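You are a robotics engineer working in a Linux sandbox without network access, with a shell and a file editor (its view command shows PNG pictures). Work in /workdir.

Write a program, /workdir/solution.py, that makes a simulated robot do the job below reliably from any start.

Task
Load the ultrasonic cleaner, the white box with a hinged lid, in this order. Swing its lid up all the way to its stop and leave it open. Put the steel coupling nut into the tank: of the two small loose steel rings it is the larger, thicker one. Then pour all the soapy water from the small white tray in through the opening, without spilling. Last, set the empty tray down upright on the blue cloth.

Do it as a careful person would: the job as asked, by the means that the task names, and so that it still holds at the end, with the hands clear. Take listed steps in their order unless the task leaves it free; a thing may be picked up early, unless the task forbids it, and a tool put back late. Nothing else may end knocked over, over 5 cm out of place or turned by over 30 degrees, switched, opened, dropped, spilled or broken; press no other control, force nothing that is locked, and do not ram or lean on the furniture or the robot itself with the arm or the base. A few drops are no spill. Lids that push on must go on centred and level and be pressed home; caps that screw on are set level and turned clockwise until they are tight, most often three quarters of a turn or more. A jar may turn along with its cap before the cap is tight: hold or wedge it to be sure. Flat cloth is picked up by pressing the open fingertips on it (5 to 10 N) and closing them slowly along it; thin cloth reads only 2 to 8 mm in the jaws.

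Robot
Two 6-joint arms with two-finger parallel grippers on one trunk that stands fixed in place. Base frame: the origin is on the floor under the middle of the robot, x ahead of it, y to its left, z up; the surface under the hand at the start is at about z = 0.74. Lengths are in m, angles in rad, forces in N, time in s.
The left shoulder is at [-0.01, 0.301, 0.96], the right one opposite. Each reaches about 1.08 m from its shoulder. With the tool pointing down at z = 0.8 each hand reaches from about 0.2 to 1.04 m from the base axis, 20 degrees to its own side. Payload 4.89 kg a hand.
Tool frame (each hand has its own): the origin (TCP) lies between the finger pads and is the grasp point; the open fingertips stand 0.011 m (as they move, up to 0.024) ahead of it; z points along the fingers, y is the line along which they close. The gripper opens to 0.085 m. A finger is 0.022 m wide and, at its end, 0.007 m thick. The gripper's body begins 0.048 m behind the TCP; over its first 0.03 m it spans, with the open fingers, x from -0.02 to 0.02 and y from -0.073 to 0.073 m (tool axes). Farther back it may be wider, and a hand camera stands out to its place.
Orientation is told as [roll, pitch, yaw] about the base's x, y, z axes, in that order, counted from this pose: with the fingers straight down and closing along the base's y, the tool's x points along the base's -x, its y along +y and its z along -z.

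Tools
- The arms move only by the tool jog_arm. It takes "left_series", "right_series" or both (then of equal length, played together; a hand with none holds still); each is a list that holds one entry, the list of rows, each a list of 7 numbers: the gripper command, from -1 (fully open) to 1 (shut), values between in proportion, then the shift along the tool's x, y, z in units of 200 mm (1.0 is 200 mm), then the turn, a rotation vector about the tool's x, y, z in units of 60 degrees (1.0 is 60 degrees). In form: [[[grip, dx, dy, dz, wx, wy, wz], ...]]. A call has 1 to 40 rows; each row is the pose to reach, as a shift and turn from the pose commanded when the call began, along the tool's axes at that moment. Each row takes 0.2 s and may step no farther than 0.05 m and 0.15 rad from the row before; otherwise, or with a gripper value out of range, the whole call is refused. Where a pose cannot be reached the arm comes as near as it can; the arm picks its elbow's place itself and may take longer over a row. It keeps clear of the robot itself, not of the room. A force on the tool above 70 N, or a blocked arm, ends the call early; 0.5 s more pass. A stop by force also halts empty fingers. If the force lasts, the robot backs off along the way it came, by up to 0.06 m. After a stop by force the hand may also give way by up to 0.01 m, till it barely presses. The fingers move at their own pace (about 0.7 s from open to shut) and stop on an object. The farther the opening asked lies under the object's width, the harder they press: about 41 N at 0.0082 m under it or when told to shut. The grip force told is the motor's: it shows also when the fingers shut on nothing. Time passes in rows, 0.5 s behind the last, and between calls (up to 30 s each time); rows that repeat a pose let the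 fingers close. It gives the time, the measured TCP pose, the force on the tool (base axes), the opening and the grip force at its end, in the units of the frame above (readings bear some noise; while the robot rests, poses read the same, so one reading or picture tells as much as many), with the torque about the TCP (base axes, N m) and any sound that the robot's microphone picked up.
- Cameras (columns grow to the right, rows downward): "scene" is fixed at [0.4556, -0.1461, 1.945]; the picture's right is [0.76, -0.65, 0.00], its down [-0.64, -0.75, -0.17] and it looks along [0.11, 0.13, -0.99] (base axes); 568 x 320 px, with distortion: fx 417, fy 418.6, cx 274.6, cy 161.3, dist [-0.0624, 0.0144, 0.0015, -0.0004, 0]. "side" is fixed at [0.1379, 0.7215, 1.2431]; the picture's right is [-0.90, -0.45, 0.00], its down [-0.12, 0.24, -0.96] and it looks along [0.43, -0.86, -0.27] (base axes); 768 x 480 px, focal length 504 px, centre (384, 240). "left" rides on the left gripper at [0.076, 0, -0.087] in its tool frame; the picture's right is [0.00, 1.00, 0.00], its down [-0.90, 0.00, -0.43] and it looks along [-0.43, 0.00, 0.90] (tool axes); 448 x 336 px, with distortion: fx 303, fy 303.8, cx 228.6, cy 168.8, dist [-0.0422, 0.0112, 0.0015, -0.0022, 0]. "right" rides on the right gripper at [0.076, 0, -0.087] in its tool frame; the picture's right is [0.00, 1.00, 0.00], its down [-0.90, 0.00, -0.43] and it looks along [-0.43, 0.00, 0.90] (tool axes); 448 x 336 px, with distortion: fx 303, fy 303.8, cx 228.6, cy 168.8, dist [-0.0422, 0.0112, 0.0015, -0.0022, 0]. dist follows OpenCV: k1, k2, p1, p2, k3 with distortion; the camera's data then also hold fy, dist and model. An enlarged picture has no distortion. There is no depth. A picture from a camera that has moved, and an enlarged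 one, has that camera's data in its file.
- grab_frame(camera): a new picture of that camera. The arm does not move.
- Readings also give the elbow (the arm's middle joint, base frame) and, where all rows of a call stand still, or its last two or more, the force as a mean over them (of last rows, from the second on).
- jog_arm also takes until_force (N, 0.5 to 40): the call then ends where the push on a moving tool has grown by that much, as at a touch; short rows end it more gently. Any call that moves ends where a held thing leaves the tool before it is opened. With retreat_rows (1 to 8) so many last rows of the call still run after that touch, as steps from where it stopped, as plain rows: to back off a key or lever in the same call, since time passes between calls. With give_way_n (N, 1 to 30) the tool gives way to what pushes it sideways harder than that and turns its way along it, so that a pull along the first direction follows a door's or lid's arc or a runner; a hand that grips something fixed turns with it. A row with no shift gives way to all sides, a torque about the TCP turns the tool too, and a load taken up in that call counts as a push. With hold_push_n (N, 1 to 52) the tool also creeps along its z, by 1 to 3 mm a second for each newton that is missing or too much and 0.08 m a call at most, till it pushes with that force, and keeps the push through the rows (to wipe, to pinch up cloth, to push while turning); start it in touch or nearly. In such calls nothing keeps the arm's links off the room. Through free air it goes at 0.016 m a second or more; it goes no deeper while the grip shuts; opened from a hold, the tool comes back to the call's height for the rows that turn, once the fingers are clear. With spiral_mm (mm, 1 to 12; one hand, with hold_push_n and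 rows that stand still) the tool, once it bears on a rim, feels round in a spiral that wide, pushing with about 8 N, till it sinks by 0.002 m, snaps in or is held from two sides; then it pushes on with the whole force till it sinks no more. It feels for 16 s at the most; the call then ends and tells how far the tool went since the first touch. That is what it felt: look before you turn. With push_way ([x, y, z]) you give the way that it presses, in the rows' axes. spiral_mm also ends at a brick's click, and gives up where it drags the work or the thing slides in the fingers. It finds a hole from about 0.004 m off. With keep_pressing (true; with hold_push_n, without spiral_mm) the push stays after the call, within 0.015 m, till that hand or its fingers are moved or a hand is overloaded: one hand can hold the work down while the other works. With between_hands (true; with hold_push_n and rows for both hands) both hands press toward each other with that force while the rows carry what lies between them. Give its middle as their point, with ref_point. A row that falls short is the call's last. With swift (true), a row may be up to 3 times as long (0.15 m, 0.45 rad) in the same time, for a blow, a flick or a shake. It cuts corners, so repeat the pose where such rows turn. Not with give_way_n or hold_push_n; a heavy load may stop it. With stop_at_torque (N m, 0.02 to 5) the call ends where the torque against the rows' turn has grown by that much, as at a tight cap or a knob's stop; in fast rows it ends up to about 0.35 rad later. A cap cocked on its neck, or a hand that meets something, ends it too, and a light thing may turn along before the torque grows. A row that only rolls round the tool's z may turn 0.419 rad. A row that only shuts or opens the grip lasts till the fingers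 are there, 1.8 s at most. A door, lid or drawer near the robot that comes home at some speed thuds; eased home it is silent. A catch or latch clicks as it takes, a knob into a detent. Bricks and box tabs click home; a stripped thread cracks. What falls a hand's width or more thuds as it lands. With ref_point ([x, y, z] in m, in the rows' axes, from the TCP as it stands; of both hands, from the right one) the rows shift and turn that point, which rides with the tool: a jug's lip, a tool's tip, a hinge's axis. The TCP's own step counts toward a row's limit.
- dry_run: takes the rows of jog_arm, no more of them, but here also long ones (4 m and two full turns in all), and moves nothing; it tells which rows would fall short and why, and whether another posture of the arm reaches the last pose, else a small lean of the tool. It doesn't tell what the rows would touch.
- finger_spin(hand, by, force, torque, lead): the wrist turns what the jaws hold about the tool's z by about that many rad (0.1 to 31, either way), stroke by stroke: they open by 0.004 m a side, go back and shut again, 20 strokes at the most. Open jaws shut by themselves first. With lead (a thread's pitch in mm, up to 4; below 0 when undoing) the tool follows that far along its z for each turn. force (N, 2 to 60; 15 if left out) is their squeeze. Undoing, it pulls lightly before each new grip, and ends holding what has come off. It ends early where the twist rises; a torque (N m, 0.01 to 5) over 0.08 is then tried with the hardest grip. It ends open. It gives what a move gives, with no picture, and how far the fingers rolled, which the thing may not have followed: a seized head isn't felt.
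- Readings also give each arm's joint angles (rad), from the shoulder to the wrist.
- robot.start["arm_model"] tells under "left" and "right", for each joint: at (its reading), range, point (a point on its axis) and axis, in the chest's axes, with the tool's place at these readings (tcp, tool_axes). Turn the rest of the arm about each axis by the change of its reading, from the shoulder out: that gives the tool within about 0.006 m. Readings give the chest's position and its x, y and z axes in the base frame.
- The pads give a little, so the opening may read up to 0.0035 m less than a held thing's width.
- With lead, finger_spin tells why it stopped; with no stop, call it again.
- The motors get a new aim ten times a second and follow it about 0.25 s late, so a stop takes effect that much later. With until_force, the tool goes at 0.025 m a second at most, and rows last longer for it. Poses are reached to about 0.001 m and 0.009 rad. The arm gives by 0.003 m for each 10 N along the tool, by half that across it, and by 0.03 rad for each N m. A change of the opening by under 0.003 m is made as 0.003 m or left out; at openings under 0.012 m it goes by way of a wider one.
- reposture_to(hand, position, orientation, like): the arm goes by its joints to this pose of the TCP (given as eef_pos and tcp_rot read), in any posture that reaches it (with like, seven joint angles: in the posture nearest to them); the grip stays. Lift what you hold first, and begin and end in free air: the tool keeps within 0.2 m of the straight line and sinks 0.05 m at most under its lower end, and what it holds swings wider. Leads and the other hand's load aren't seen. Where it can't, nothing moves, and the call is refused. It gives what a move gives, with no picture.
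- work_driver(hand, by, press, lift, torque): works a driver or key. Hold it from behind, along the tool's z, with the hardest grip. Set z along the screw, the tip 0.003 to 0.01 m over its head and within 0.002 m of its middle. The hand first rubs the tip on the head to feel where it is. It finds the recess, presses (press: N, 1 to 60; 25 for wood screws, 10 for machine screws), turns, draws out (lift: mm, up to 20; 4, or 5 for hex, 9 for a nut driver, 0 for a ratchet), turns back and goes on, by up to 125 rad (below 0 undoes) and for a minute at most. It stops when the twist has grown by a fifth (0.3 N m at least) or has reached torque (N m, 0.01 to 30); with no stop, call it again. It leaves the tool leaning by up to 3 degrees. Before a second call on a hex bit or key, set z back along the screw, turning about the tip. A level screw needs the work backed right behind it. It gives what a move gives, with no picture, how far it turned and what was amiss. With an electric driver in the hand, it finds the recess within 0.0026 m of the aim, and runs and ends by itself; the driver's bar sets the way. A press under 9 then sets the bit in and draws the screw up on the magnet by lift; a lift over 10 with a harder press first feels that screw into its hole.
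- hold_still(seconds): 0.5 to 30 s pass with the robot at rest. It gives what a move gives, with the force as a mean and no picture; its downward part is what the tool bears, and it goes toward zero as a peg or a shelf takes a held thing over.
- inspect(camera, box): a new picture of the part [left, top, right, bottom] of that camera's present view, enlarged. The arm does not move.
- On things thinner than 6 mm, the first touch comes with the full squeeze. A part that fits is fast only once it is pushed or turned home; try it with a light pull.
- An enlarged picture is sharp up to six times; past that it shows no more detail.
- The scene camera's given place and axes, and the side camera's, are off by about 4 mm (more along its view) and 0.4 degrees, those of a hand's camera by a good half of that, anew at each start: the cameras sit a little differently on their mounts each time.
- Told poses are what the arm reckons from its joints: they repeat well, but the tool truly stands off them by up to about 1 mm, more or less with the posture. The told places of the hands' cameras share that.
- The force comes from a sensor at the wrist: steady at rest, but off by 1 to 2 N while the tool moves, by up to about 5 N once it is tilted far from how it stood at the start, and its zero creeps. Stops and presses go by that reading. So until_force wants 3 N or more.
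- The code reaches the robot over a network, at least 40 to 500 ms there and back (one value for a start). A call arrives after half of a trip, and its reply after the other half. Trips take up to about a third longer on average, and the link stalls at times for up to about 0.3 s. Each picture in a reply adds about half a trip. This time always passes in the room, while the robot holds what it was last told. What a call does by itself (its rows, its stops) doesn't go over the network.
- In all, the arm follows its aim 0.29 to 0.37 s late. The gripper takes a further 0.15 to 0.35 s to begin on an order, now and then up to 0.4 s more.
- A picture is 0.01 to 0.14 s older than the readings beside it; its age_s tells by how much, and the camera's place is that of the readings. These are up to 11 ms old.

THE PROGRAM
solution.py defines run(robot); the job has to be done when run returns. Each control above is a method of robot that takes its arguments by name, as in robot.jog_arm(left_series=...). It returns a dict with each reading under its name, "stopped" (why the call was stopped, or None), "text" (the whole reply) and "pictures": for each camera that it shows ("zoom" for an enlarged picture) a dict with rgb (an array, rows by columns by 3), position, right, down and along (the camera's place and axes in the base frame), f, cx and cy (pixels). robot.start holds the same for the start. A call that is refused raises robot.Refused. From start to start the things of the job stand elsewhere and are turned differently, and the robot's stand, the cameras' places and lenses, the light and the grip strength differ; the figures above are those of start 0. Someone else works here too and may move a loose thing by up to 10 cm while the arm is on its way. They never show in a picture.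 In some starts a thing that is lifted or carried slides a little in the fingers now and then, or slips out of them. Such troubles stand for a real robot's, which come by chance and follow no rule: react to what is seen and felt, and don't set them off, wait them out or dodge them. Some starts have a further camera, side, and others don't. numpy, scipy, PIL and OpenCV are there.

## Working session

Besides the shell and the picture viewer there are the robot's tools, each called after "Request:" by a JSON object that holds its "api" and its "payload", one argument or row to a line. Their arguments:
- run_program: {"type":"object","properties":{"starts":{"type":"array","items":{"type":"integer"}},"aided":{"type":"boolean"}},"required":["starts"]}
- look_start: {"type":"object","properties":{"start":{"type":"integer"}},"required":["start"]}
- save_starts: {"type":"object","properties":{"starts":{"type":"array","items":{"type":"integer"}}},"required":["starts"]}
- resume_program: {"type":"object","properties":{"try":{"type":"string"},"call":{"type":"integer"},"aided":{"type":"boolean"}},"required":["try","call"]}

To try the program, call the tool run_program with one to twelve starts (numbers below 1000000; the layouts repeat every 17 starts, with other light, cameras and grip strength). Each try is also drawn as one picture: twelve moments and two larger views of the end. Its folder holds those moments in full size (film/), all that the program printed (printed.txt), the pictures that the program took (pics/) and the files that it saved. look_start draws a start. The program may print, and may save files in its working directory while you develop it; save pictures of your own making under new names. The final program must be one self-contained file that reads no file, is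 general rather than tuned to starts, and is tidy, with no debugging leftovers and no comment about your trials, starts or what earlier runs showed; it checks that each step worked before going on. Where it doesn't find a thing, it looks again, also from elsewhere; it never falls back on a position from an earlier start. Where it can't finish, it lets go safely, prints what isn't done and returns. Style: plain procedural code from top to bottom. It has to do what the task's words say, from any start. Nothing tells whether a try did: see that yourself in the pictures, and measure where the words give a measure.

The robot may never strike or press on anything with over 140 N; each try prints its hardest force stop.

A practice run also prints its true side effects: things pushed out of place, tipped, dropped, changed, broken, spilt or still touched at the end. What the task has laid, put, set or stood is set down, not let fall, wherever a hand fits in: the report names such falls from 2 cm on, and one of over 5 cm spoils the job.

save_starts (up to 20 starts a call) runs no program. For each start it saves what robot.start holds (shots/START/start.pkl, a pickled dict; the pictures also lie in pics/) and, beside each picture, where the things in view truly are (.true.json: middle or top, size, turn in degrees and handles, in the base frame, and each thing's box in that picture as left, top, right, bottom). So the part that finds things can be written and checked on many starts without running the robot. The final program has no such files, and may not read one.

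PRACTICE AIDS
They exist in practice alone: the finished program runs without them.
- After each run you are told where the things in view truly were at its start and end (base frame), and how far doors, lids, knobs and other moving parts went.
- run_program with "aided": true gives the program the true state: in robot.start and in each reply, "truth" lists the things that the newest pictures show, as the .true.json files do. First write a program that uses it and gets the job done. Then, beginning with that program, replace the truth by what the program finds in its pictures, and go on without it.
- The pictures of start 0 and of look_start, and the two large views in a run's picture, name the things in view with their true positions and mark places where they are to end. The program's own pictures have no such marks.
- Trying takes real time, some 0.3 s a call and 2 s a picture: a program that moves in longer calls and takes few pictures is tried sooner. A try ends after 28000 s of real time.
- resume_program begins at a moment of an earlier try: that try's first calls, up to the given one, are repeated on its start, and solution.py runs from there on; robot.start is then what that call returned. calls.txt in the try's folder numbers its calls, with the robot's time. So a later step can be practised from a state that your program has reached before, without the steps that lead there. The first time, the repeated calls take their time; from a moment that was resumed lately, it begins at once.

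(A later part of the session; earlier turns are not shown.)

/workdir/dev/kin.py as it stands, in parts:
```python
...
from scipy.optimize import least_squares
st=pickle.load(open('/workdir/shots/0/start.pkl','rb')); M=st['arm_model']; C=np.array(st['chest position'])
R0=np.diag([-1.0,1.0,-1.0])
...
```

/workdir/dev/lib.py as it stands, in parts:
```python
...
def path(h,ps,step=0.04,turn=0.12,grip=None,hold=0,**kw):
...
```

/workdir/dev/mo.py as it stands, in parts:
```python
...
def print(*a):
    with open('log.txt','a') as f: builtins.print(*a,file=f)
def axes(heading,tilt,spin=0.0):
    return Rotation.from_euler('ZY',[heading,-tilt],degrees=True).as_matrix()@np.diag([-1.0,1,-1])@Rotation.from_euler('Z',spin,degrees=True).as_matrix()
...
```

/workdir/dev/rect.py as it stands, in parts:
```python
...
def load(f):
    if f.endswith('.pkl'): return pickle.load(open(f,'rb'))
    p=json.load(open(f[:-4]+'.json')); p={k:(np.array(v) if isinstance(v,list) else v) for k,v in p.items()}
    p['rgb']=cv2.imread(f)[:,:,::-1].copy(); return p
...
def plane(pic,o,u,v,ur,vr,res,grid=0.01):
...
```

View /tmp/m.png

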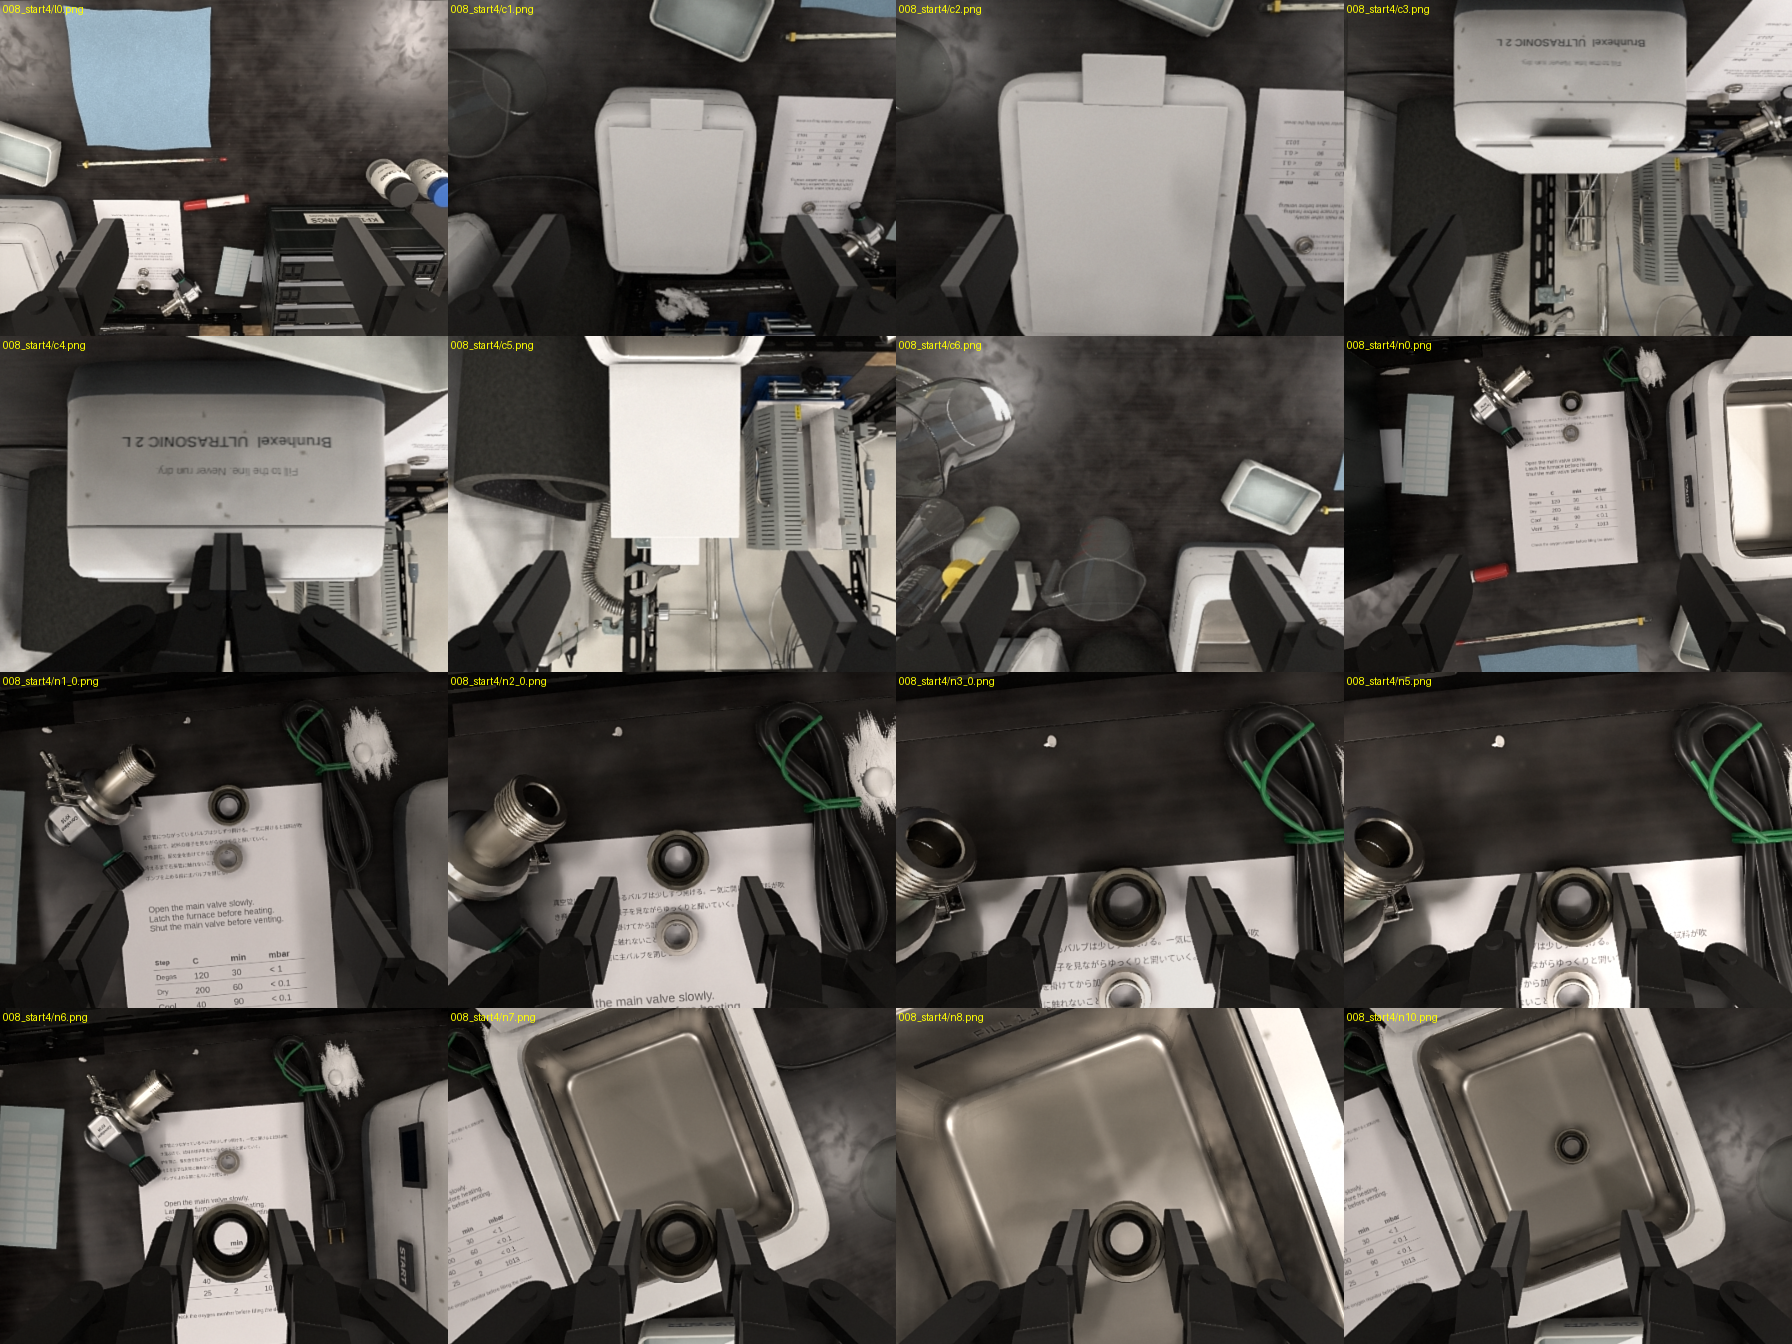

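View /tmp/m2.png

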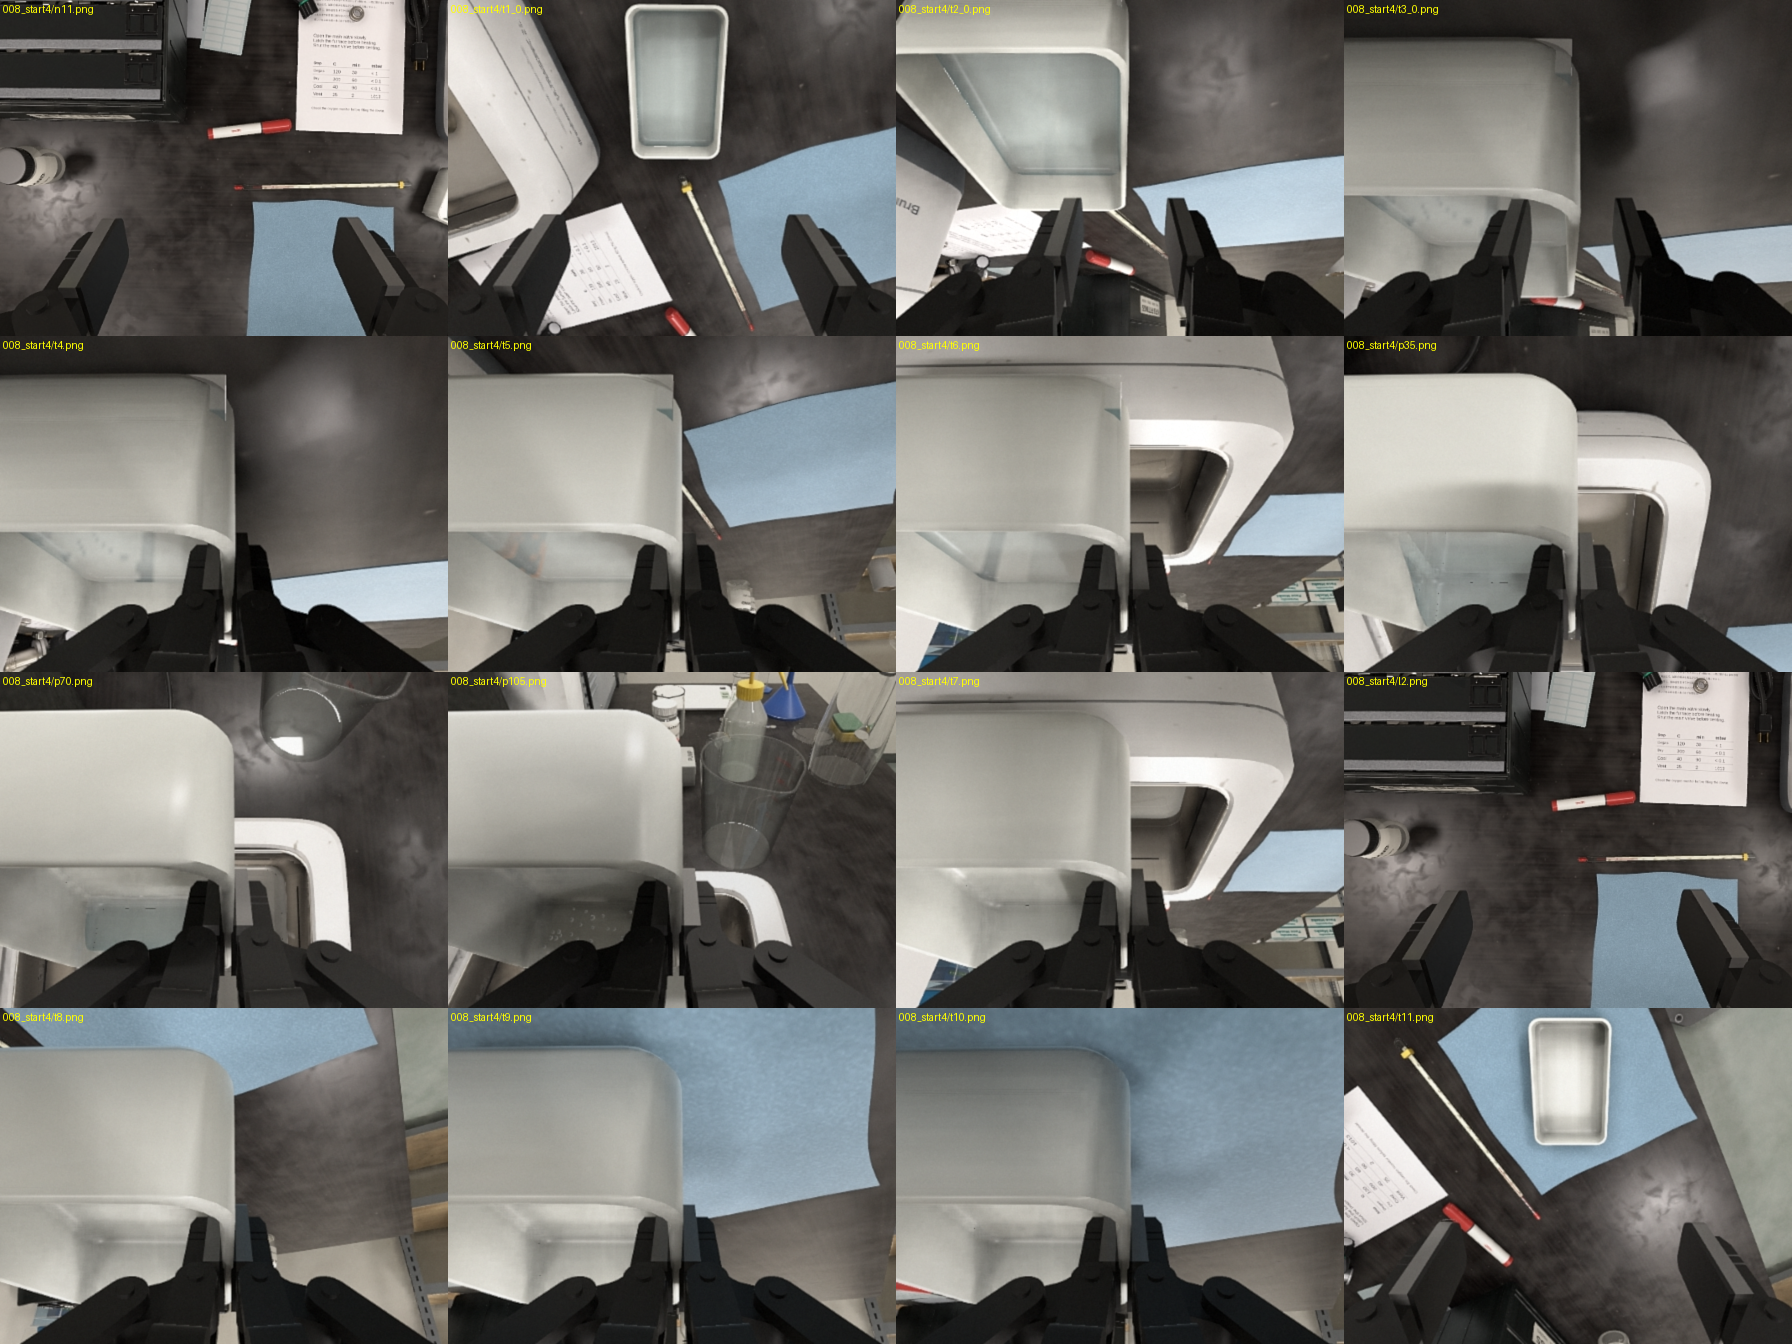

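```bash
cd /workdir; python - <<'E'
import json
L=json.load(open('runs/008_start4/log.json'))
for k,v in L['c2']['T'].items(): print(k,v)
print(L['c2']['pose'])
for i in range(17):
    T={t['name']:t for t in json.load(open(f'shots/{i}/pics/000_scene.true.json'))} if isinstance(json.load(open(f'shots/{i}/pics/000_scene.true.json')),list) else None
    if T is None: print(json.load(open(f'shots/{i}/pics/000_scene.true.json')).keys()); break
    print(i,[ (T[n]['centre'],T[n].get('yaw')) for n in ('ultrasonic cleaner','soapy water tray','coupling nut','wiping cloth') if n in T])
E
grep -n "right t" runs/005_start10/log.txt | sed -n 1,30p | cut -c1-200; grep -n "right t" runs/004_start0/log.txt | sed -n 1,30p | cut -c1-200
```

```text
ultrasonic cleaner lid {'name': 'ultrasonic cleaner lid', 'centre': [0.812, -0.196, 0.867], 'handles': [[0.687, -0.193, 0.868]], 'moves': 'turns', 'axis': [0.03, 1.0, 0.0], 'pivot': [0.926, -0.199, 0.868], 'now': -0.0, 'shut_open': [0.0, 100.0]}
coupling nut {'name': 'coupling nut', 'centre': [0.948, 0.042, 0.748], 'size': [0.034, 0.032, 0.015], 'yaw': -90.0, 'tilt': 180, 'foot_top_z': [0.74, 0.755]}
ultrasonic cleaner {'name': 'ultrasonic cleaner', 'centre': [0.821, -0.194, 0.802], 'size': [0.2, 0.25, 0.125], 'yaw': -92.0, 'tilt': 0, 'foot_top_z': [0.74, 0.865]}
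soapy water tray {'name': 'soapy water tray', 'centre': [0.587, -0.149, 0.761], 'size': [0.14, 0.088, 0.042], 'yaw': 69.0, 'tilt': 0, 'foot_top_z': [0.74, 0.782]}
wiping cloth {'name': 'wiping cloth', 'centre': [0.467, 0.098, 0.741], 'corners': [[0.581, -0.022, 0.741], [0.586, 0.217, 0.741], [0.345, 0.224, 0.741], [0.34, -0.015, 0.741]], 'top_z': 0.742, 'own_corners': [[0.345, 0.224, 0.741], [0.34, -0.015, 0.741], [0.581, -0.022, 0.741], [0.586, 0.217, 0.741]], 'lies_open': 1.0}
ultrasonic cleaner start key {'name': 'ultrasonic cleaner start key', 'centre': [0.804, -0.093, 0.815], 'handles': [[0.804, -0.091, 0.815]], 'moves': 'slides', 'axis': [-0.03, -1.0, 0.0], 'now': -0.0, 'shut_open': [0.0, 0.002]}
lower rod holder bolt {'name': 'lower rod holder bolt', 'centre': [1.037, -0.201, 1.075], 'handles': [[1.037, -0.202, 1.075]], 'moves': 'turns', 'axis': [0.0, 1.0, 0.0], 'pivot': [1.037, -0.211, 1.075], 'now': 0.0, 'shut_open': [0.0, 360.0]}
lower rod holder {'name': 'lower rod holder', 'centre': [1.037, -0.238, 1.078], 'handles': [[1.037, -0.236, 1.077]], 'moves': 'slides', 'axis': [0.0, 0.0, -1.0], 'now': 0.0, 'shut_open': [0.0, 0.17]}
spare lead plug {'name': 'spare lead plug', 'centre': [0.834, -0.058, 0.748], 'size': [0.022, 0.045, 0.016], 'yaw': -90.0, 'tilt': 0, 'foot_top_z': [0.74, 0.756]}
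measuring jug {'name': 'measuring jug', 'centre': [0.69, -0.45, 0.812], 'size': [0.173, 0.12, 0.145], 'yaw': -70.0, 'tilt': 0, 'foot_top_z': [0.74, 0.885], 'handles': [[0.717, -0.526, 0.82]]}
tied mains lead {'name': 'tied mains lead', 'centre': [0.957, -0.044, 0.748], 'corners': [[1.027, -0.037, 0.744], [1.023, -0.013, 0.744], [0.857, -0.058, 0.748], [0.857, -0.058, 0.748]], 'top_z': 0.755}
small quartz wool tuft {'name': 'small quartz wool tuft', 'centre': [0.986, -0.076, 0.753], 'corners': [[1.004, -0.083, 0.758], [0.987, -0.059, 0.755], [0.97, -0.065, 0.75], [0.98, -0.092, 0.753]], 'top_z': 0.765}
twist tie {'name': 'twist tie', 'centre': [0.971, -0.046, 0.751], 'size': [0.023, 0.005, 0.022], 'yaw': -90.0, 'tilt': 0, 'foot_top_z': [0.74, 0.762]}
method sheet {'name': 'method sheet', 'centre': [0.834, 0.054, 0.74], 'corners': [[0.962, -0.039, 0.74], [0.964, 0.143, 0.74], [0.707, 0.147, 0.74], [0.705, -0.035, 0.74]], 'top_z': 0.741, 'own_corners': [[0.707, 0.147, 0.74], [0.705, -0.035, 0.74], [0.962, -0.039, 0.74], [0.964, 0.143, 0.74]], 'lies_open': 1.0}
steel ferrule {'name': 'steel ferrule', 'centre': [0.905, 0.047, 0.744], 'size': [0.025, 0.024, 0.008], 'yaw': -90.0, 'tilt': 0, 'foot_top_z': [0.74, 0.748]}
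lab thermometer {'name': 'lab thermometer', 'centre': [0.615, 0.1, 0.745], 'size': [0.3, 0.011, 0.011], 'yaw': -88.0, 'tilt': 0, 'foot_top_z': [0.74, 0.751]}
[0.7609999999999999, -0.194, 1.0, 0.0, -10.0, 0.0]
dict_keys(['time_s', 'things'])grep: runs/005_start10/log.txt: No such file or directory
grep: runs/004_start0/log.txt: No such file or directory
```

```bash
cd /workdir; python - <<'E'
import json
for i in range(17):
    T={t['name']:t for t in json.load(open(f'shots/{i}/pics/000_scene.true.json'))['things']}
    print(i,[ (T[n]['centre'],T[n].get('yaw')) for n in ('ultrasonic cleaner','soapy water tray','coupling nut') if n in T])
E
grep -n "right t" runs/005_start10/printed.txt | sed -n 1,24p | cut -c1-190; grep -n "right t" runs/004_start0/printed.txt | sed -n 8,24p | cut -c1-190
```

```text
0 [([0.771, -0.194, 0.802], -92.0), ([0.554, -0.184, 0.761], 5.0), ([0.898, 0.042, 0.748], -90.0)]
1 [([0.771, -0.194, 0.802], -92.0), ([0.539, -0.163, 0.761], 43.0), ([0.898, 0.042, 0.748], -90.0)]
2 [([0.771, -0.244, 0.802], -91.0), ([0.534, -0.292, 0.761], -141.0), ([0.898, -0.007, 0.748], -90.0)]
3 [([0.821, -0.194, 0.802], -92.0), ([0.591, -0.139, 0.761], -100.0), ([0.948, 0.042, 0.748], -90.0)]
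4 [([0.821, -0.194, 0.802], -92.0), ([0.587, -0.149, 0.761], 69.0), ([0.948, 0.042, 0.748], -90.0)]
5 [([0.721, -0.194, 0.802], -92.0), ([0.505, -0.175, 0.761], 79.0), ([0.848, 0.042, 0.748], -90.0)]
6 [([0.821, -0.144, 0.802], -91.0), ([0.598, -0.108, 0.761], 139.0), ([0.948, 0.093, 0.748], -90.0)]
7 [([0.821, -0.194, 0.802], -92.0), ([0.58, -0.208, 0.761], -88.0), ([0.948, 0.042, 0.748], -90.0)]
8 [([0.771, -0.244, 0.802], -91.0), ([0.543, -0.202, 0.761], -148.0), ([0.898, -0.007, 0.748], -90.0)]
9 [([0.771, -0.194, 0.802], -92.0), ([0.549, -0.213, 0.761], 150.0), ([0.898, 0.042, 0.748], -90.0)]
10 [([0.821, -0.244, 0.802], -92.0), ([0.595, -0.287, 0.761], -1.0), ([0.948, -0.008, 0.748], -90.0)]
11 [([0.721, -0.244, 0.802], -91.0), ([0.528, -0.231, 0.761], -86.0), ([0.848, -0.007, 0.748], -90.0)]
12 [([0.821, -0.194, 0.802], -92.0), ([0.61, -0.224, 0.761], -96.0), ([0.948, 0.042, 0.748], -90.0)]
13 [([0.771, -0.244, 0.802], -92.0), ([0.537, -0.238, 0.761], 144.0), ([0.898, -0.008, 0.748], -90.0)]
14 [([0.821, -0.244, 0.802], -92.0), ([0.618, -0.195, 0.761], -94.0), ([0.948, -0.008, 0.748], -90.0)]
15 [([0.771, -0.194, 0.802], -92.0), ([0.546, -0.177, 0.761], -105.0), ([0.898, 0.042, 0.748], -90.0)]
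16 [([0.721, -0.144, 0.802], -92.0), ([0.486, -0.202, 0.761], 84.0), ([0.848, 0.092, 0.748], -90.0)]
2:  right t 7.8 [ 0.6   -0.24   0.931 -1.6   58.     0.   ] err mm [-0.3 -0.   0. ] deg 0.12 F [0.7, 0.8, 4.6] T [-0.1, 0.6, -0.07] o 0.0 34.5 q [0.15 0.43 0.   2.38 3.82 1.73 0.1 ] 
3:  right t 10.3 [ 0.64  -0.241  0.86  -1.6   58.     0.   ] err mm [-0.3  0.  -0.3] deg 0.23 F [0.9, 0.9, 4.8] T [-0.1, 0.65, -0.08] o 0.0 34.7 q [0.13 0.69 0.   2.27 3.96 1.71 0.09] 
4:  right t 12.9 [ 0.665 -0.242  0.86  -1.6   58.     0.   ] err mm [-0.1  0.1  0. ] deg 0.23 F [0.5, 0.8, 4.5] T [-0.12, 0.6, -0.08] o 0.0 34.6 q [0.12 0.7  0.   2.2  3.91 1.7  0.08] 
5:  right t 18.7 [ 0.925 -0.249  1.094 -1.6   58.     0.   ] err mm [ 0.2 -0.2 -1.1] deg 0.23 F [0.7, 1.4, 4.7] T [-0.17, 0.63, -0.15] o 0.0 34.8 q [0.06 0.66 0.   1.34 3.   1.65 0.05] 
6:  right t 20.2 [ 0.929 -0.249  1.093 -1.6   58.     0.   ] err mm [-0.6  0.4 -0.3] deg 0.23 F [0.8, 1.1, 4.6] T [-0.15, 0.62, -0.11] o 0.0 34.5 q [0.06 0.66 0.   1.32 3.   1.65 0.05] 
8:  right t 22.0 [ 0.931 -0.249  1.093 -1.6   58.     0.   ] err mm [-0.4 -0.3 -0. ] deg 0.23 F [1.0, 1.0, 4.5] T [-0.13, 0.61, -0.09] o 0.0 34.4 q [0.06 0.67 0.   1.32 2.99 1.65 0.05] 
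10:  right t 23.8 [ 0.933 -0.249  1.093 -1.6   58.     0.   ] err mm [-0.3 -0.5 -0.5] deg 0.23 F [0.9, 1.2, 4.6] T [-0.15, 0.63, -0.11] o 0.0 34.5 q [0.06 0.67 0.   1.31 2.99 1.65 0.05] 
12:  right t 25.5 [ 0.935 -0.249  1.093 -1.6   58.     0.   ] err mm [-0.   0.1 -0.2] deg 0.23 F [0.9, 1.1, 4.6] T [-0.15, 0.64, -0.11] o 0.0 33.9 q [0.06 0.68 0.   1.3  2.99 1.65 0.05] 
14:  right t 27.3 [ 0.937 -0.249  1.092 -1.6   58.     0.   ] err mm [ 0.1 -0.3 -0. ] deg 0.23 F [0.5, 1.2, 4.6] T [-0.16, 0.59, -0.13] o 0.0 34.7 q [0.06 0.68 0.   1.29 2.99 1.65 0.05] 
16:  right t 29.0 [ 0.939 -0.249  1.092 -1.6   58.     0.   ] err mm [-1.5 -0.2  0.5] deg 0.25 F [-4.0, 1.9, 6.0] T [-0.16, 0.61, -0.15] o 0.0 32.9 q [0.06 0.68 0.   1.29 2.99 1.65 0.05] 
18:  right t 32.0 [ 0.718 -0.243  1.095 -1.6   58.     0.   ] err mm [ 0.2 -0.6 -0.4] deg 0.15 F [1.1, 1.0, 4.4] T [-0.11, 0.63, -0.1] o 0.0 35.0 q [0.11 0.24 0.   1.97 3.22 1.69 0.07] 
19:  right t 35.9 [ 0.45 -0.4   1.15  0.    0.    0.  ] err mm [-0.4  0.3  0.1] deg 0.20 F [-0.1, 0.1, -0.2] T [-0.01, -0.01, 0.0] o 0.0848 0.1 q [-0.3  -0.3   0.    1.8   1.51  1.57 -0.3 ] 
```

```bash
cd /workdir; cat > dev/see.py <<'E'
import numpy as np, cv2
from scipy import ndimage
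from scipy.spatial.transform import Rotation
TABLE=0.74
def ring(length,width,corner,count=64):
    t=np.linspace(0,2*np.pi,720,endpoint=False)+np.pi/720
    n=np.c_[np.cos(t),np.sin(t)]
    p=np.sign(n)*[length/2-corner,width/2-corner]+corner*n
    p,n=np.r_[p,p[:1]],np.r_[n,n[:1]]
    s=np.r_[0,np.cumsum(np.linalg.norm(np.diff(p,axis=0),axis=1))]
    at=(np.arange(count)+0.5)*s[-1]/count
    return [np.c_[np.interp(at,s,a[:,0]),np.interp(at,s,a[:,1])] for a in (p,n)]
def prepare(pic,tool=None,opening=None):
    K=np.array([[pic['f'],0,pic['cx']],[0,pic.get('fy') or pic['f'],pic['cy']],[0,0,1.0]])
    rgb=np.asarray(pic['rgb']).astype(np.float32)
    if pic.get('dist') is not None: rgb=cv2.undistort(rgb,K,np.array(pic['dist'],float))
    A=np.array([pic['right'],pic['down'],pic['along']],float); eye=np.array(pic['position'],float)
    h,w=rgb.shape[:2]
    free=np.zeros((h,w),bool); free[2:-2,2:-2]=True
    if tool is not None:
        p,R=tool
        v,u=np.mgrid[:h,:w]
        d=np.dstack([u,v,np.ones((h,w))])@np.linalg.inv(K).T@A@R
        o=R.T@(eye-p)
        for x in (0.013,0,-0.013):
            k=(x-o[0])/np.minimum(d[...,0],-1e-6)
            y,z=np.abs(o[1]+k*d[...,1]),o[2]+k*d[...,2]
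            tip=0.014+0.013*np.sqrt(max(0,1-opening/0.085))
            free&=~((y>opening/2-0.003)&(z<tip)&((y<opening/2+0.018)|(z<tip-0.028)))
    return dict(eye=eye,lens=K@A,rgb=rgb,free=free,f=K[0,0],white=rgb.min(axis=2),blue=np.clip(3*(rgb[...,2]-rgb[...,0]),0,255))
def sample(view,layer,P):
    q=(P-view['eye'])@view['lens'].T
    z=np.maximum(q[...,2],1e-3)
    at=[q[...,1]/z,q[...,0]/z]
    return ndimage.map_coordinates(np.where(view['free'],view[layer],np.nan),at,order=1,cval=np.nan)
def edges(view,shape,poses,band):
    p,n=ring(*shape['size'],shape.get('count',48))
    c,s=np.cos(poses[:,2:]),np.sin(poses[:,2:])
    N=np.dstack([c*n[:,0]-s*n[:,1],s*n[:,0]+c*n[:,1],0*(c*n[:,0])])
    P=np.dstack([poses[:,:1]+c*p[:,0]-s*p[:,1],poses[:,1:2]+s*p[:,0]+c*p[:,1],N[...,2]+shape['top']])
    facing=((view['eye']-P)*N).sum(axis=2)>0
    P[...,2][facing]=shape['foot']
    return sample(view,shape['layer'],P-band*N),sample(view,shape['layer'],P+band*N)
def score(views,shape,poses,band):
    t=0
    for v in views:
        a,b=edges(v,shape,poses,band)
        t=t+np.nansum(np.clip(shape.get('sign',1)*(a-b)/shape.get('full',100),-0.5,1),axis=1)/a.shape[1]
    return t
def grid(*axes): return np.stack(np.meshgrid(*axes,indexing='ij'),-1).reshape(-1,len(axes))
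def refine(views,shape,pose,steps):
    k=np.arange(-2,3)
    for st in steps:
        c=pose+grid(k,k,k)*[st/2,st/2,st/shape['size'][0]]
        sc=score(views,shape,c,st); 
        best=sc>=sc.max()-0.002
        pose=c[best].mean(axis=0)
    return pose,sc.max()
def search(views,shape,low,high,step,count=4):
    c=grid(np.arange(low[0],high[0],step),np.arange(low[1],high[1],step),np.arange(-np.pi/2,np.pi/2,2*step/shape['size'][0]))
    sc=score(views,dict(shape,count=24),c,step)
    out=[]
    for _ in range(count):
        b=c[sc.argmax()]; out.append(b); sc[np.linalg.norm(c[:,:2]-b[:2],axis=1)<0.05]=-9
    return out
CLEANER=dict(size=(0.25,0.20,0.035),top=0.855,foot=0.765,layer='white')
TANK=dict(size=(0.194,0.148,0.02),top=0.865,foot=0.865,layer='white',sign=-1)
TRAY=dict(size=(0.14,0.088,0.012),top=0.782,foot=0.742,layer='white')
CLOTH=dict(size=(0.24,0.24,0.01),top=0.742,foot=0.742,layer='blue')
E
cat > dev/data.py <<'E'
import pickle,json,glob,numpy as np,sys
sys.path.insert(0,'/workdir/dev')
from see import *
from mo import axes
np.set_printoptions(suppress=True,precision=3,linewidth=160)
def tool_of(r,h): return np.array(r[h+'_eef_pos']),Rotation.from_euler('xyz',r[h+'_tcp_rot']).as_matrix()@np.diag([-1.0,1,-1])
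def start(i):
    s=pickle.load(open(f'/workdir/shots/{i}/start.pkl','rb'))
    T={}
    for c in ('scene','left','right'): T.update({t['name']:t for t in json.load(open(f'/workdir/shots/{i}/pics/000_{c}.true.json'))['things']})
    V={'scene':prepare(s['pictures']['scene'])}
    for h in ('left','right'): V[h]=prepare(s['pictures'][h],tool_of(s,h),0.085)
    return V,T
RUNS=sorted(glob.glob('/workdir/runs/00[78]_*'))
def shot(run,name,opening=0.085):
    L=json.load(open(run+'/log.json'))
    if name not in L: return None,None
    pic=pickle.load(open(f'{run}/{name}.pkl','rb')); q=L[name]['pose']
    return prepare(pic,None if q is None else (np.array(q[:3]),axes(*q[3:])),opening),L[name]['T']
def tpose(T,n):
    t=T[n]; c=t['centre']
    if n=='ultrasonic cleaner':
        a=T['ultrasonic cleaner lid'] if 'ultrasonic cleaner lid' in T else None
        return np.array([c[0],c[1],np.radians(-1.5)])
    return np.array([c[0],c[1],np.radians(t.get('yaw',-1.5))])
def err(p,t,per=180): 
    return np.r_[(p[:2]-t[:2])*1000,(np.degrees(p[2]-t[2])+per/2)%per-per/2].round(1)
E
cat > /tmp/t1.py <<'E'
import sys,time; sys.path.insert(0,'/workdir/dev')
from data import *
for i in range(17):
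    V,T=start(i); vs=list(V.values()); line=f'{i:2d}'
    for n,sh,st,per in (('ultrasonic cleaner',CLEANER,0.02,180),('soapy water tray',TRAY,0.014,180),('wiping cloth',CLOTH,0.025,90)):
        t0=time.time()
        cs=sorted([refine(vs,sh,c,[st,0.01,0.007]) for c in search(vs,sh,(0.25,-0.6),(1.05,0.5),st)],key=lambda a:-a[1])
        line+=f' | {err(cs[0][0],tpose(T,n),per)} {cs[0][1]:.2f} {cs[1][1]:.2f} {time.time()-t0:.1f}s'
    print(line)
V,T=start(4); 
v2,_=shot('/workdir/runs/008_start4','t3_0',0.035); v3,_=shot('/workdir/runs/008_start4','c4',0.0); v4,_=shot('/workdir/runs/008_start4','n2_0',0.052)
ims=[np.where(v['free'][...,None],v['rgb'],v['rgb']*0.6+[80,0,0]) for v in (V['left'],v2,v3,v4)]
cv2.imwrite('/tmp/m.png',np.hstack(ims)[...,::-1])
E
python /tmp/t1.py
```

```text
 0 | [-1.  -1.   0.9] 2.34 1.37 0.6s | [ 1.  -1.   2.4] 2.94 1.54 0.9s | [ 0.  -0.5 -0.2] 2.55 2.50 0.3s
 1 | [-4.5 -2.5  1.8] 1.92 0.94 0.5s | [-2.  -1.5  0.4] 2.96 1.68 1.0s | [ 0.  -5.5 -0. ] 1.84 1.83 0.3s
 2 | [2.5 2.5 1.8] 2.17 1.24 0.5s | [3.5 0.  1.1] 2.85 1.48 0.8s | [ 0.  -0.5 -0.2] 2.62 2.61 0.3s
 3 | [-8.   4.   0.9] 1.93 1.13 0.5s | [0.5 3.  0.7] 1.91 1.43 0.9s | [-3.5  5.5 -0.2] 2.50 2.47 0.3s
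 4 | [-1.   0.5  0.9] 2.08 1.93 0.5s | [ 6.  -1.5 -0.2] 2.91 1.59 0.8s | [1.8 0.8 0.3] 2.67 2.61 0.3s
 5 | [-4.5  2.5  1.7] 1.90 1.04 0.5s | [-1.  2.  0.] 2.34 1.41 0.9s | [ 0.   2.  -0.9] 1.63 1.62 0.3s
 6 | [-3.   0.5  0.9] 2.09 1.19 0.4s | [ 0.5 -0.5 -1.9] 2.73 1.39 0.8s | [-2.  -0.5  0.8] 2.89 2.89 0.2s
 7 | [-11.    2.5   0.9] 1.86 1.25 0.4s | [-1.   1.5 -0.8] 2.74 1.40 0.7s | [-1.   3.  -0.9] 1.99 1.97 0.2s
 8 | [-8.   0.5  0.1] 2.13 1.12 0.5s | [-2.5 -1.   1.2] 2.85 1.42 0.8s | [-2.  -0.5 -0.9] 2.46 2.44 0.3s
 9 | [-6.  -6.   0.9] 2.18 1.48 0.5s | [-3.5 -2.   0.2] 2.82 1.53 1.0s | [-3.5 -2.  -0.9] 2.94 2.94 0.2s
10 | [ 7.5 -1.  -0.7] 1.93 1.47 0.4s | [ 3.  -3.5 -1.4] 2.50 1.20 0.7s | [ 4.  -2.  -0.6] 2.72 2.71 0.2s
11 | [2.5 9.  0.9] 1.72 0.96 0.4s | [ 0.   2.  -1.1] 2.72 1.51 0.7s | [ 3.   2.  -0.9] 1.92 1.89 0.2s
12 | [-8.  -1.   0.1] 1.92 1.02 0.5s | [-1.5 -3.  -0.9] 2.91 1.55 0.8s | [-2.   0.8 -0.2] 2.35 2.33 0.2s
13 | [ 5.2 -4.5 -0.2] 2.18 1.42 0.4s | [ 5.  -3.  -0.8] 2.58 1.54 0.7s | [ 6.5 -4.2 -0.9] 2.82 2.76 0.2s
14 | [-4.5 -1.  -0.3] 2.10 1.75 0.4s | [1.  1.  1.1] 2.88 1.53 0.7s | [ 1.8  0.6 -0.2] 2.96 2.94 0.2s
15 | [ 4.   4.  -2.3] 1.64 1.04 0.5s | [5.  2.  1.2] 2.80 1.66 0.8s | [ 3.   2.  -0.6] 2.03 1.99 0.3s
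16 | [-6.  -6.  -0.7] 2.29 1.21 0.5s | [-1.5 -6.  -0.5] 2.73 1.44 0.8s | [ 0.  -5.5 -0.6] 1.78 1.76 0.3s[ WARN:0@26.884] global loadsave.cpp:1063 imwrite_ Unsupported depth image for selected encoder is fallbacked to CV_8U.
```

View /tmp/m.png

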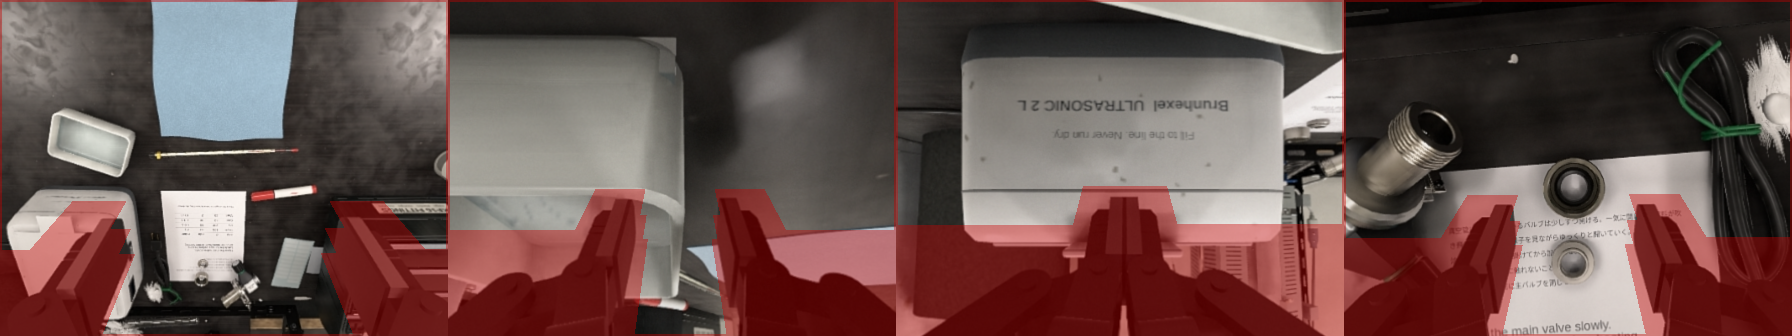

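```bash
cd /workdir; cat > /tmp/t2.py <<'E'
import sys,time; sys.path.insert(0,'/workdir/dev')
from data import *
def quality(v,sh,p,band=0.003):
    a,b=edges(v,sh,p[None],band); ok=~np.isnan(a+b)
    d=sh.get('sign',1)*(a-b)[ok]/(a+b)[ok]
    return ok.mean(),(d>0.12).mean()
for name,op,n,sh,st in (('c1',.085,'ultrasonic cleaner',CLEANER,.015),('c2',.085,'ultrasonic cleaner',CLEANER,.015),('n7',.033,'ultrasonic cleaner',TANK,.012),('n10',.04,'ultrasonic cleaner',TANK,.012),('t1_0',.085,'soapy water tray',TRAY,.01),('t11',.085,'soapy water tray',TRAY,.01)):
    print(name); E=[]
    for run in RUNS:
        v,T=shot(run,name,op)
        if v is None or n not in T: continue
        t=tpose(T,n)
        cs=sorted([refine([v],sh,c,[st,0.006,0.003,0.0015]) for c in search([v],sh,t[:2]-0.117,t[:2]+0.12,st)],key=lambda a:-a[1])
        E.append(np.r_[err(cs[0][0],t),cs[0][1],quality(v,sh,cs[0][0])])
    E=np.array(E); print(E.T.round(2)); print('mean',E.mean(0),'sd',E.std(0))
E
python /tmp/t2.py
```

```text
c1
[[ 0.6  -0.4   7.5   6.    7.3   7.1   3.4   3.8  10.5   6.8   6.5  -3.    5.8   4.7 ]
 [-4.3  -0.7  -1.5   2.   -5.   -3.   -3.2  -0.7  -2.2  -4.5  -3.5  -0.5  -4.1  -0.5 ]
 [-0.3   0.    0.   -0.   -0.5   0.5   0.3  -0.1   0.   -0.5  -0.5  -0.    0.2  -0.6 ]
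 [ 0.55  0.64  0.67  0.77  0.73  0.65  0.67  0.67  0.66  0.75  0.7   0.58  0.76  0.76]
 [ 1.    1.    1.    1.    1.    1.    1.    1.    1.    1.    1.    1.    1.    1.  ]
 [ 0.75  0.88  0.81  0.81  0.83  0.73  0.75  0.79  0.81  0.83  0.81  0.73  0.81  0.83]]
mean [ 4.757 -2.264 -0.107  0.682  1.     0.799] sd [3.476 1.943 0.32  0.064 0.    0.042]
c2
[[-2.2  -3.   -3.   -3.   -4.5   0.   -1.9  -1.5   0.   -3.7  -3.   -3.7  -3.7  -4.2 ]
 [-3.   -1.5  -1.5   0.8  -3.7  -2.2  -3.4  -1.5  -2.2  -3.7  -3.   -1.5  -3.   -0.2 ]
 [-0.3  -1.2  -0.5  -0.5   0.2  -0.5  -0.7  -0.8  -0.1   0.2   0.2  -1.2   0.2  -0.3 ]
 [ 0.33  0.32  0.37  0.45  0.42  0.37  0.41  0.39  0.44  0.44  0.42  0.36  0.43  0.43]
 [ 0.52  0.52  0.52  0.52  0.56  0.54  0.52  0.54  0.54  0.54  0.54  0.52  0.54  0.54]
 [ 0.8   0.88  0.84  0.88  0.81  0.88  0.88  0.88  0.85  0.81  0.81  0.88  0.81  0.81]]
mean [-2.671 -2.114 -0.379  0.399  0.534  0.844] sd [1.356 1.274 0.471 0.04  0.013 0.034]
n7
[[-2.2  -1.5   0.   -3.    1.1   2.6   0.    1.5  -1.5  -1.5  -2.6  -2.2  -3.4   2.3 ]
 [-4.5   3.    1.5  -3.7   0.8   3.    0.8  -7.5   6.   -0.7   1.5  -1.5  -0.7   0.  ]
 [ 1.9   0.1  -0.3   0.5  -0.3  -0.1   0.1   0.1  -0.8   0.1   0.1   0.5  -0.1  -0.1 ]
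 [ 0.39  0.38  0.51  0.47  0.45  0.42  0.52  0.36  0.4   0.44  0.43  0.45  0.46  0.45]
 [ 0.6   0.6   0.6   0.6   0.6   0.6   0.6   0.58  0.6   0.6   0.62  0.65  0.62  0.58]
 [ 0.93  0.83  0.93  0.86  0.93  0.93  0.83  0.96  1.    1.    0.9   1.    1.    0.96]]
mean [-0.743 -0.143  0.121  0.438  0.607  0.934] sd [1.919 3.305 0.586 0.045 0.015 0.059]
n10
[[-3.   -1.5   0.8  -3.    0.8   3.    2.3   2.6  -1.5  -0.7   0.   -2.2  -3.    2.3 ]
 [ 1.5   3.    1.5  -3.7   0.8   3.   -4.5  -1.5   6.   -0.7  -3.   -1.5  -0.7  -1.5 ]
 [-0.8   0.1  -0.3   0.5   0.5   0.3   2.8  -0.3  -0.3   0.1   2.5   0.5  -0.3   0.1 ]
 [ 0.51  0.45  0.54  0.51  0.5   0.45  0.38  0.36  0.43  0.53  0.3   0.45  0.46  0.37]
 [ 0.6   0.62  0.62  0.6   0.62  0.58  0.58  0.6   0.62  0.6   0.58  0.6   0.62  0.62]
 [ 1.    0.83  0.9   0.93  0.93  0.96  0.96  0.9   1.    1.    0.96  1.    1.    0.83]]
mean [-0.221 -0.093  0.386  0.446  0.609  0.944] sd [2.134 2.799 0.996 0.068 0.016 0.057]
t1_0
[[ 0.8  -1.   -0.2  -2.5   1.8   1.    1.5  -1.5   2.7   0.1   1.3   0.5  -0.8  -0.7 ]
 [-1.   -0.2   0.    0.5  -3.   -2.   -0.6   0.5  -2.4  -1.   -1.2   0.5  -3.    2.  ]
 [ 0.4   0.1   0.1   0.3   0.6   0.1  -0.2  -0.5  -0.2  -0.1  -0.6  -0.2   0.5   0.2 ]
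 [ 0.93  0.84  0.82  1.    0.83  0.93  0.89  1.    1.    1.    0.84  0.85  1.    0.98]
 [ 0.83  0.81  0.81  0.81  0.81  0.81  0.81  0.83  1.    0.83  0.81  0.81  0.83  0.81]
 [ 1.    1.    1.    1.    1.    1.    1.    1.    1.    1.    1.    1.    1.    1.  ]]
mean [ 0.214 -0.779  0.036  0.922  0.832  1.   ] sd [1.373 1.411 0.344 0.071 0.048 0.   ]
t11
[[  1.8   -1.5   12.5   85.5    2.5   15.5   12.9   39.4   62.8   15.5   -1.5   66.    27.8 ]
 [ -1.8   -0.2   22.   -42.2   -3.5   23.9   25.9   -6.7   26.5   23.5    2.    27.    -4.5 ]
 [  0.2    0.    -0.2   31.8    0.2   -0.7   -0.4    1.    32.    -0.4    0.    32.7   -0.  ]
 [  0.97   0.96   0.46   0.41   0.75   0.5    0.5    0.5    0.4    0.47   0.97   0.43   0.54]
 [  1.     1.     1.     1.     1.     1.     1.     1.     1.     1.     1.     1.     1.  ]
 [  1.     1.     0.54   0.46   0.88   0.58   0.58   0.67   0.48   0.58   1.     0.5    0.69]]
mean [26.092  7.069  7.4    0.605  1.     0.689] sd [27.599 19.465 13.572  0.217  0.     0.199]
```

```bash
cd /workdir; cat > /tmp/t3.py <<'E'
import sys,time; sys.path.insert(0,'/workdir/dev')
from data import *
import rect
ims=[]
for run,name in ((RUNS[3],'c2'),(RUNS[3],'c1'),(RUNS[3],'n10'),(RUNS[6],'n10'),(RUNS[10],'n10'),(RUNS[12],'n7')):
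    v,T=shot(run,name); t=tpose(T,'ultrasonic cleaner')
    pic=rect.load(f'{run}/{name}.pkl')
    u=np.array([np.cos(t[2]),np.sin(t[2]),0]); w=np.array([-u[1],u[0],0])
    ims.append(rect.plane(pic,[t[0],t[1],0.865],-w,-u,(-0.13,0.13),(-0.15,0.16),0.00045))
cv2.imwrite('/tmp/m.png',np.vstack([np.hstack(ims[:3]),np.hstack(ims[3:])]))
E
python /tmp/t3.py
```

```text
(no output)
```

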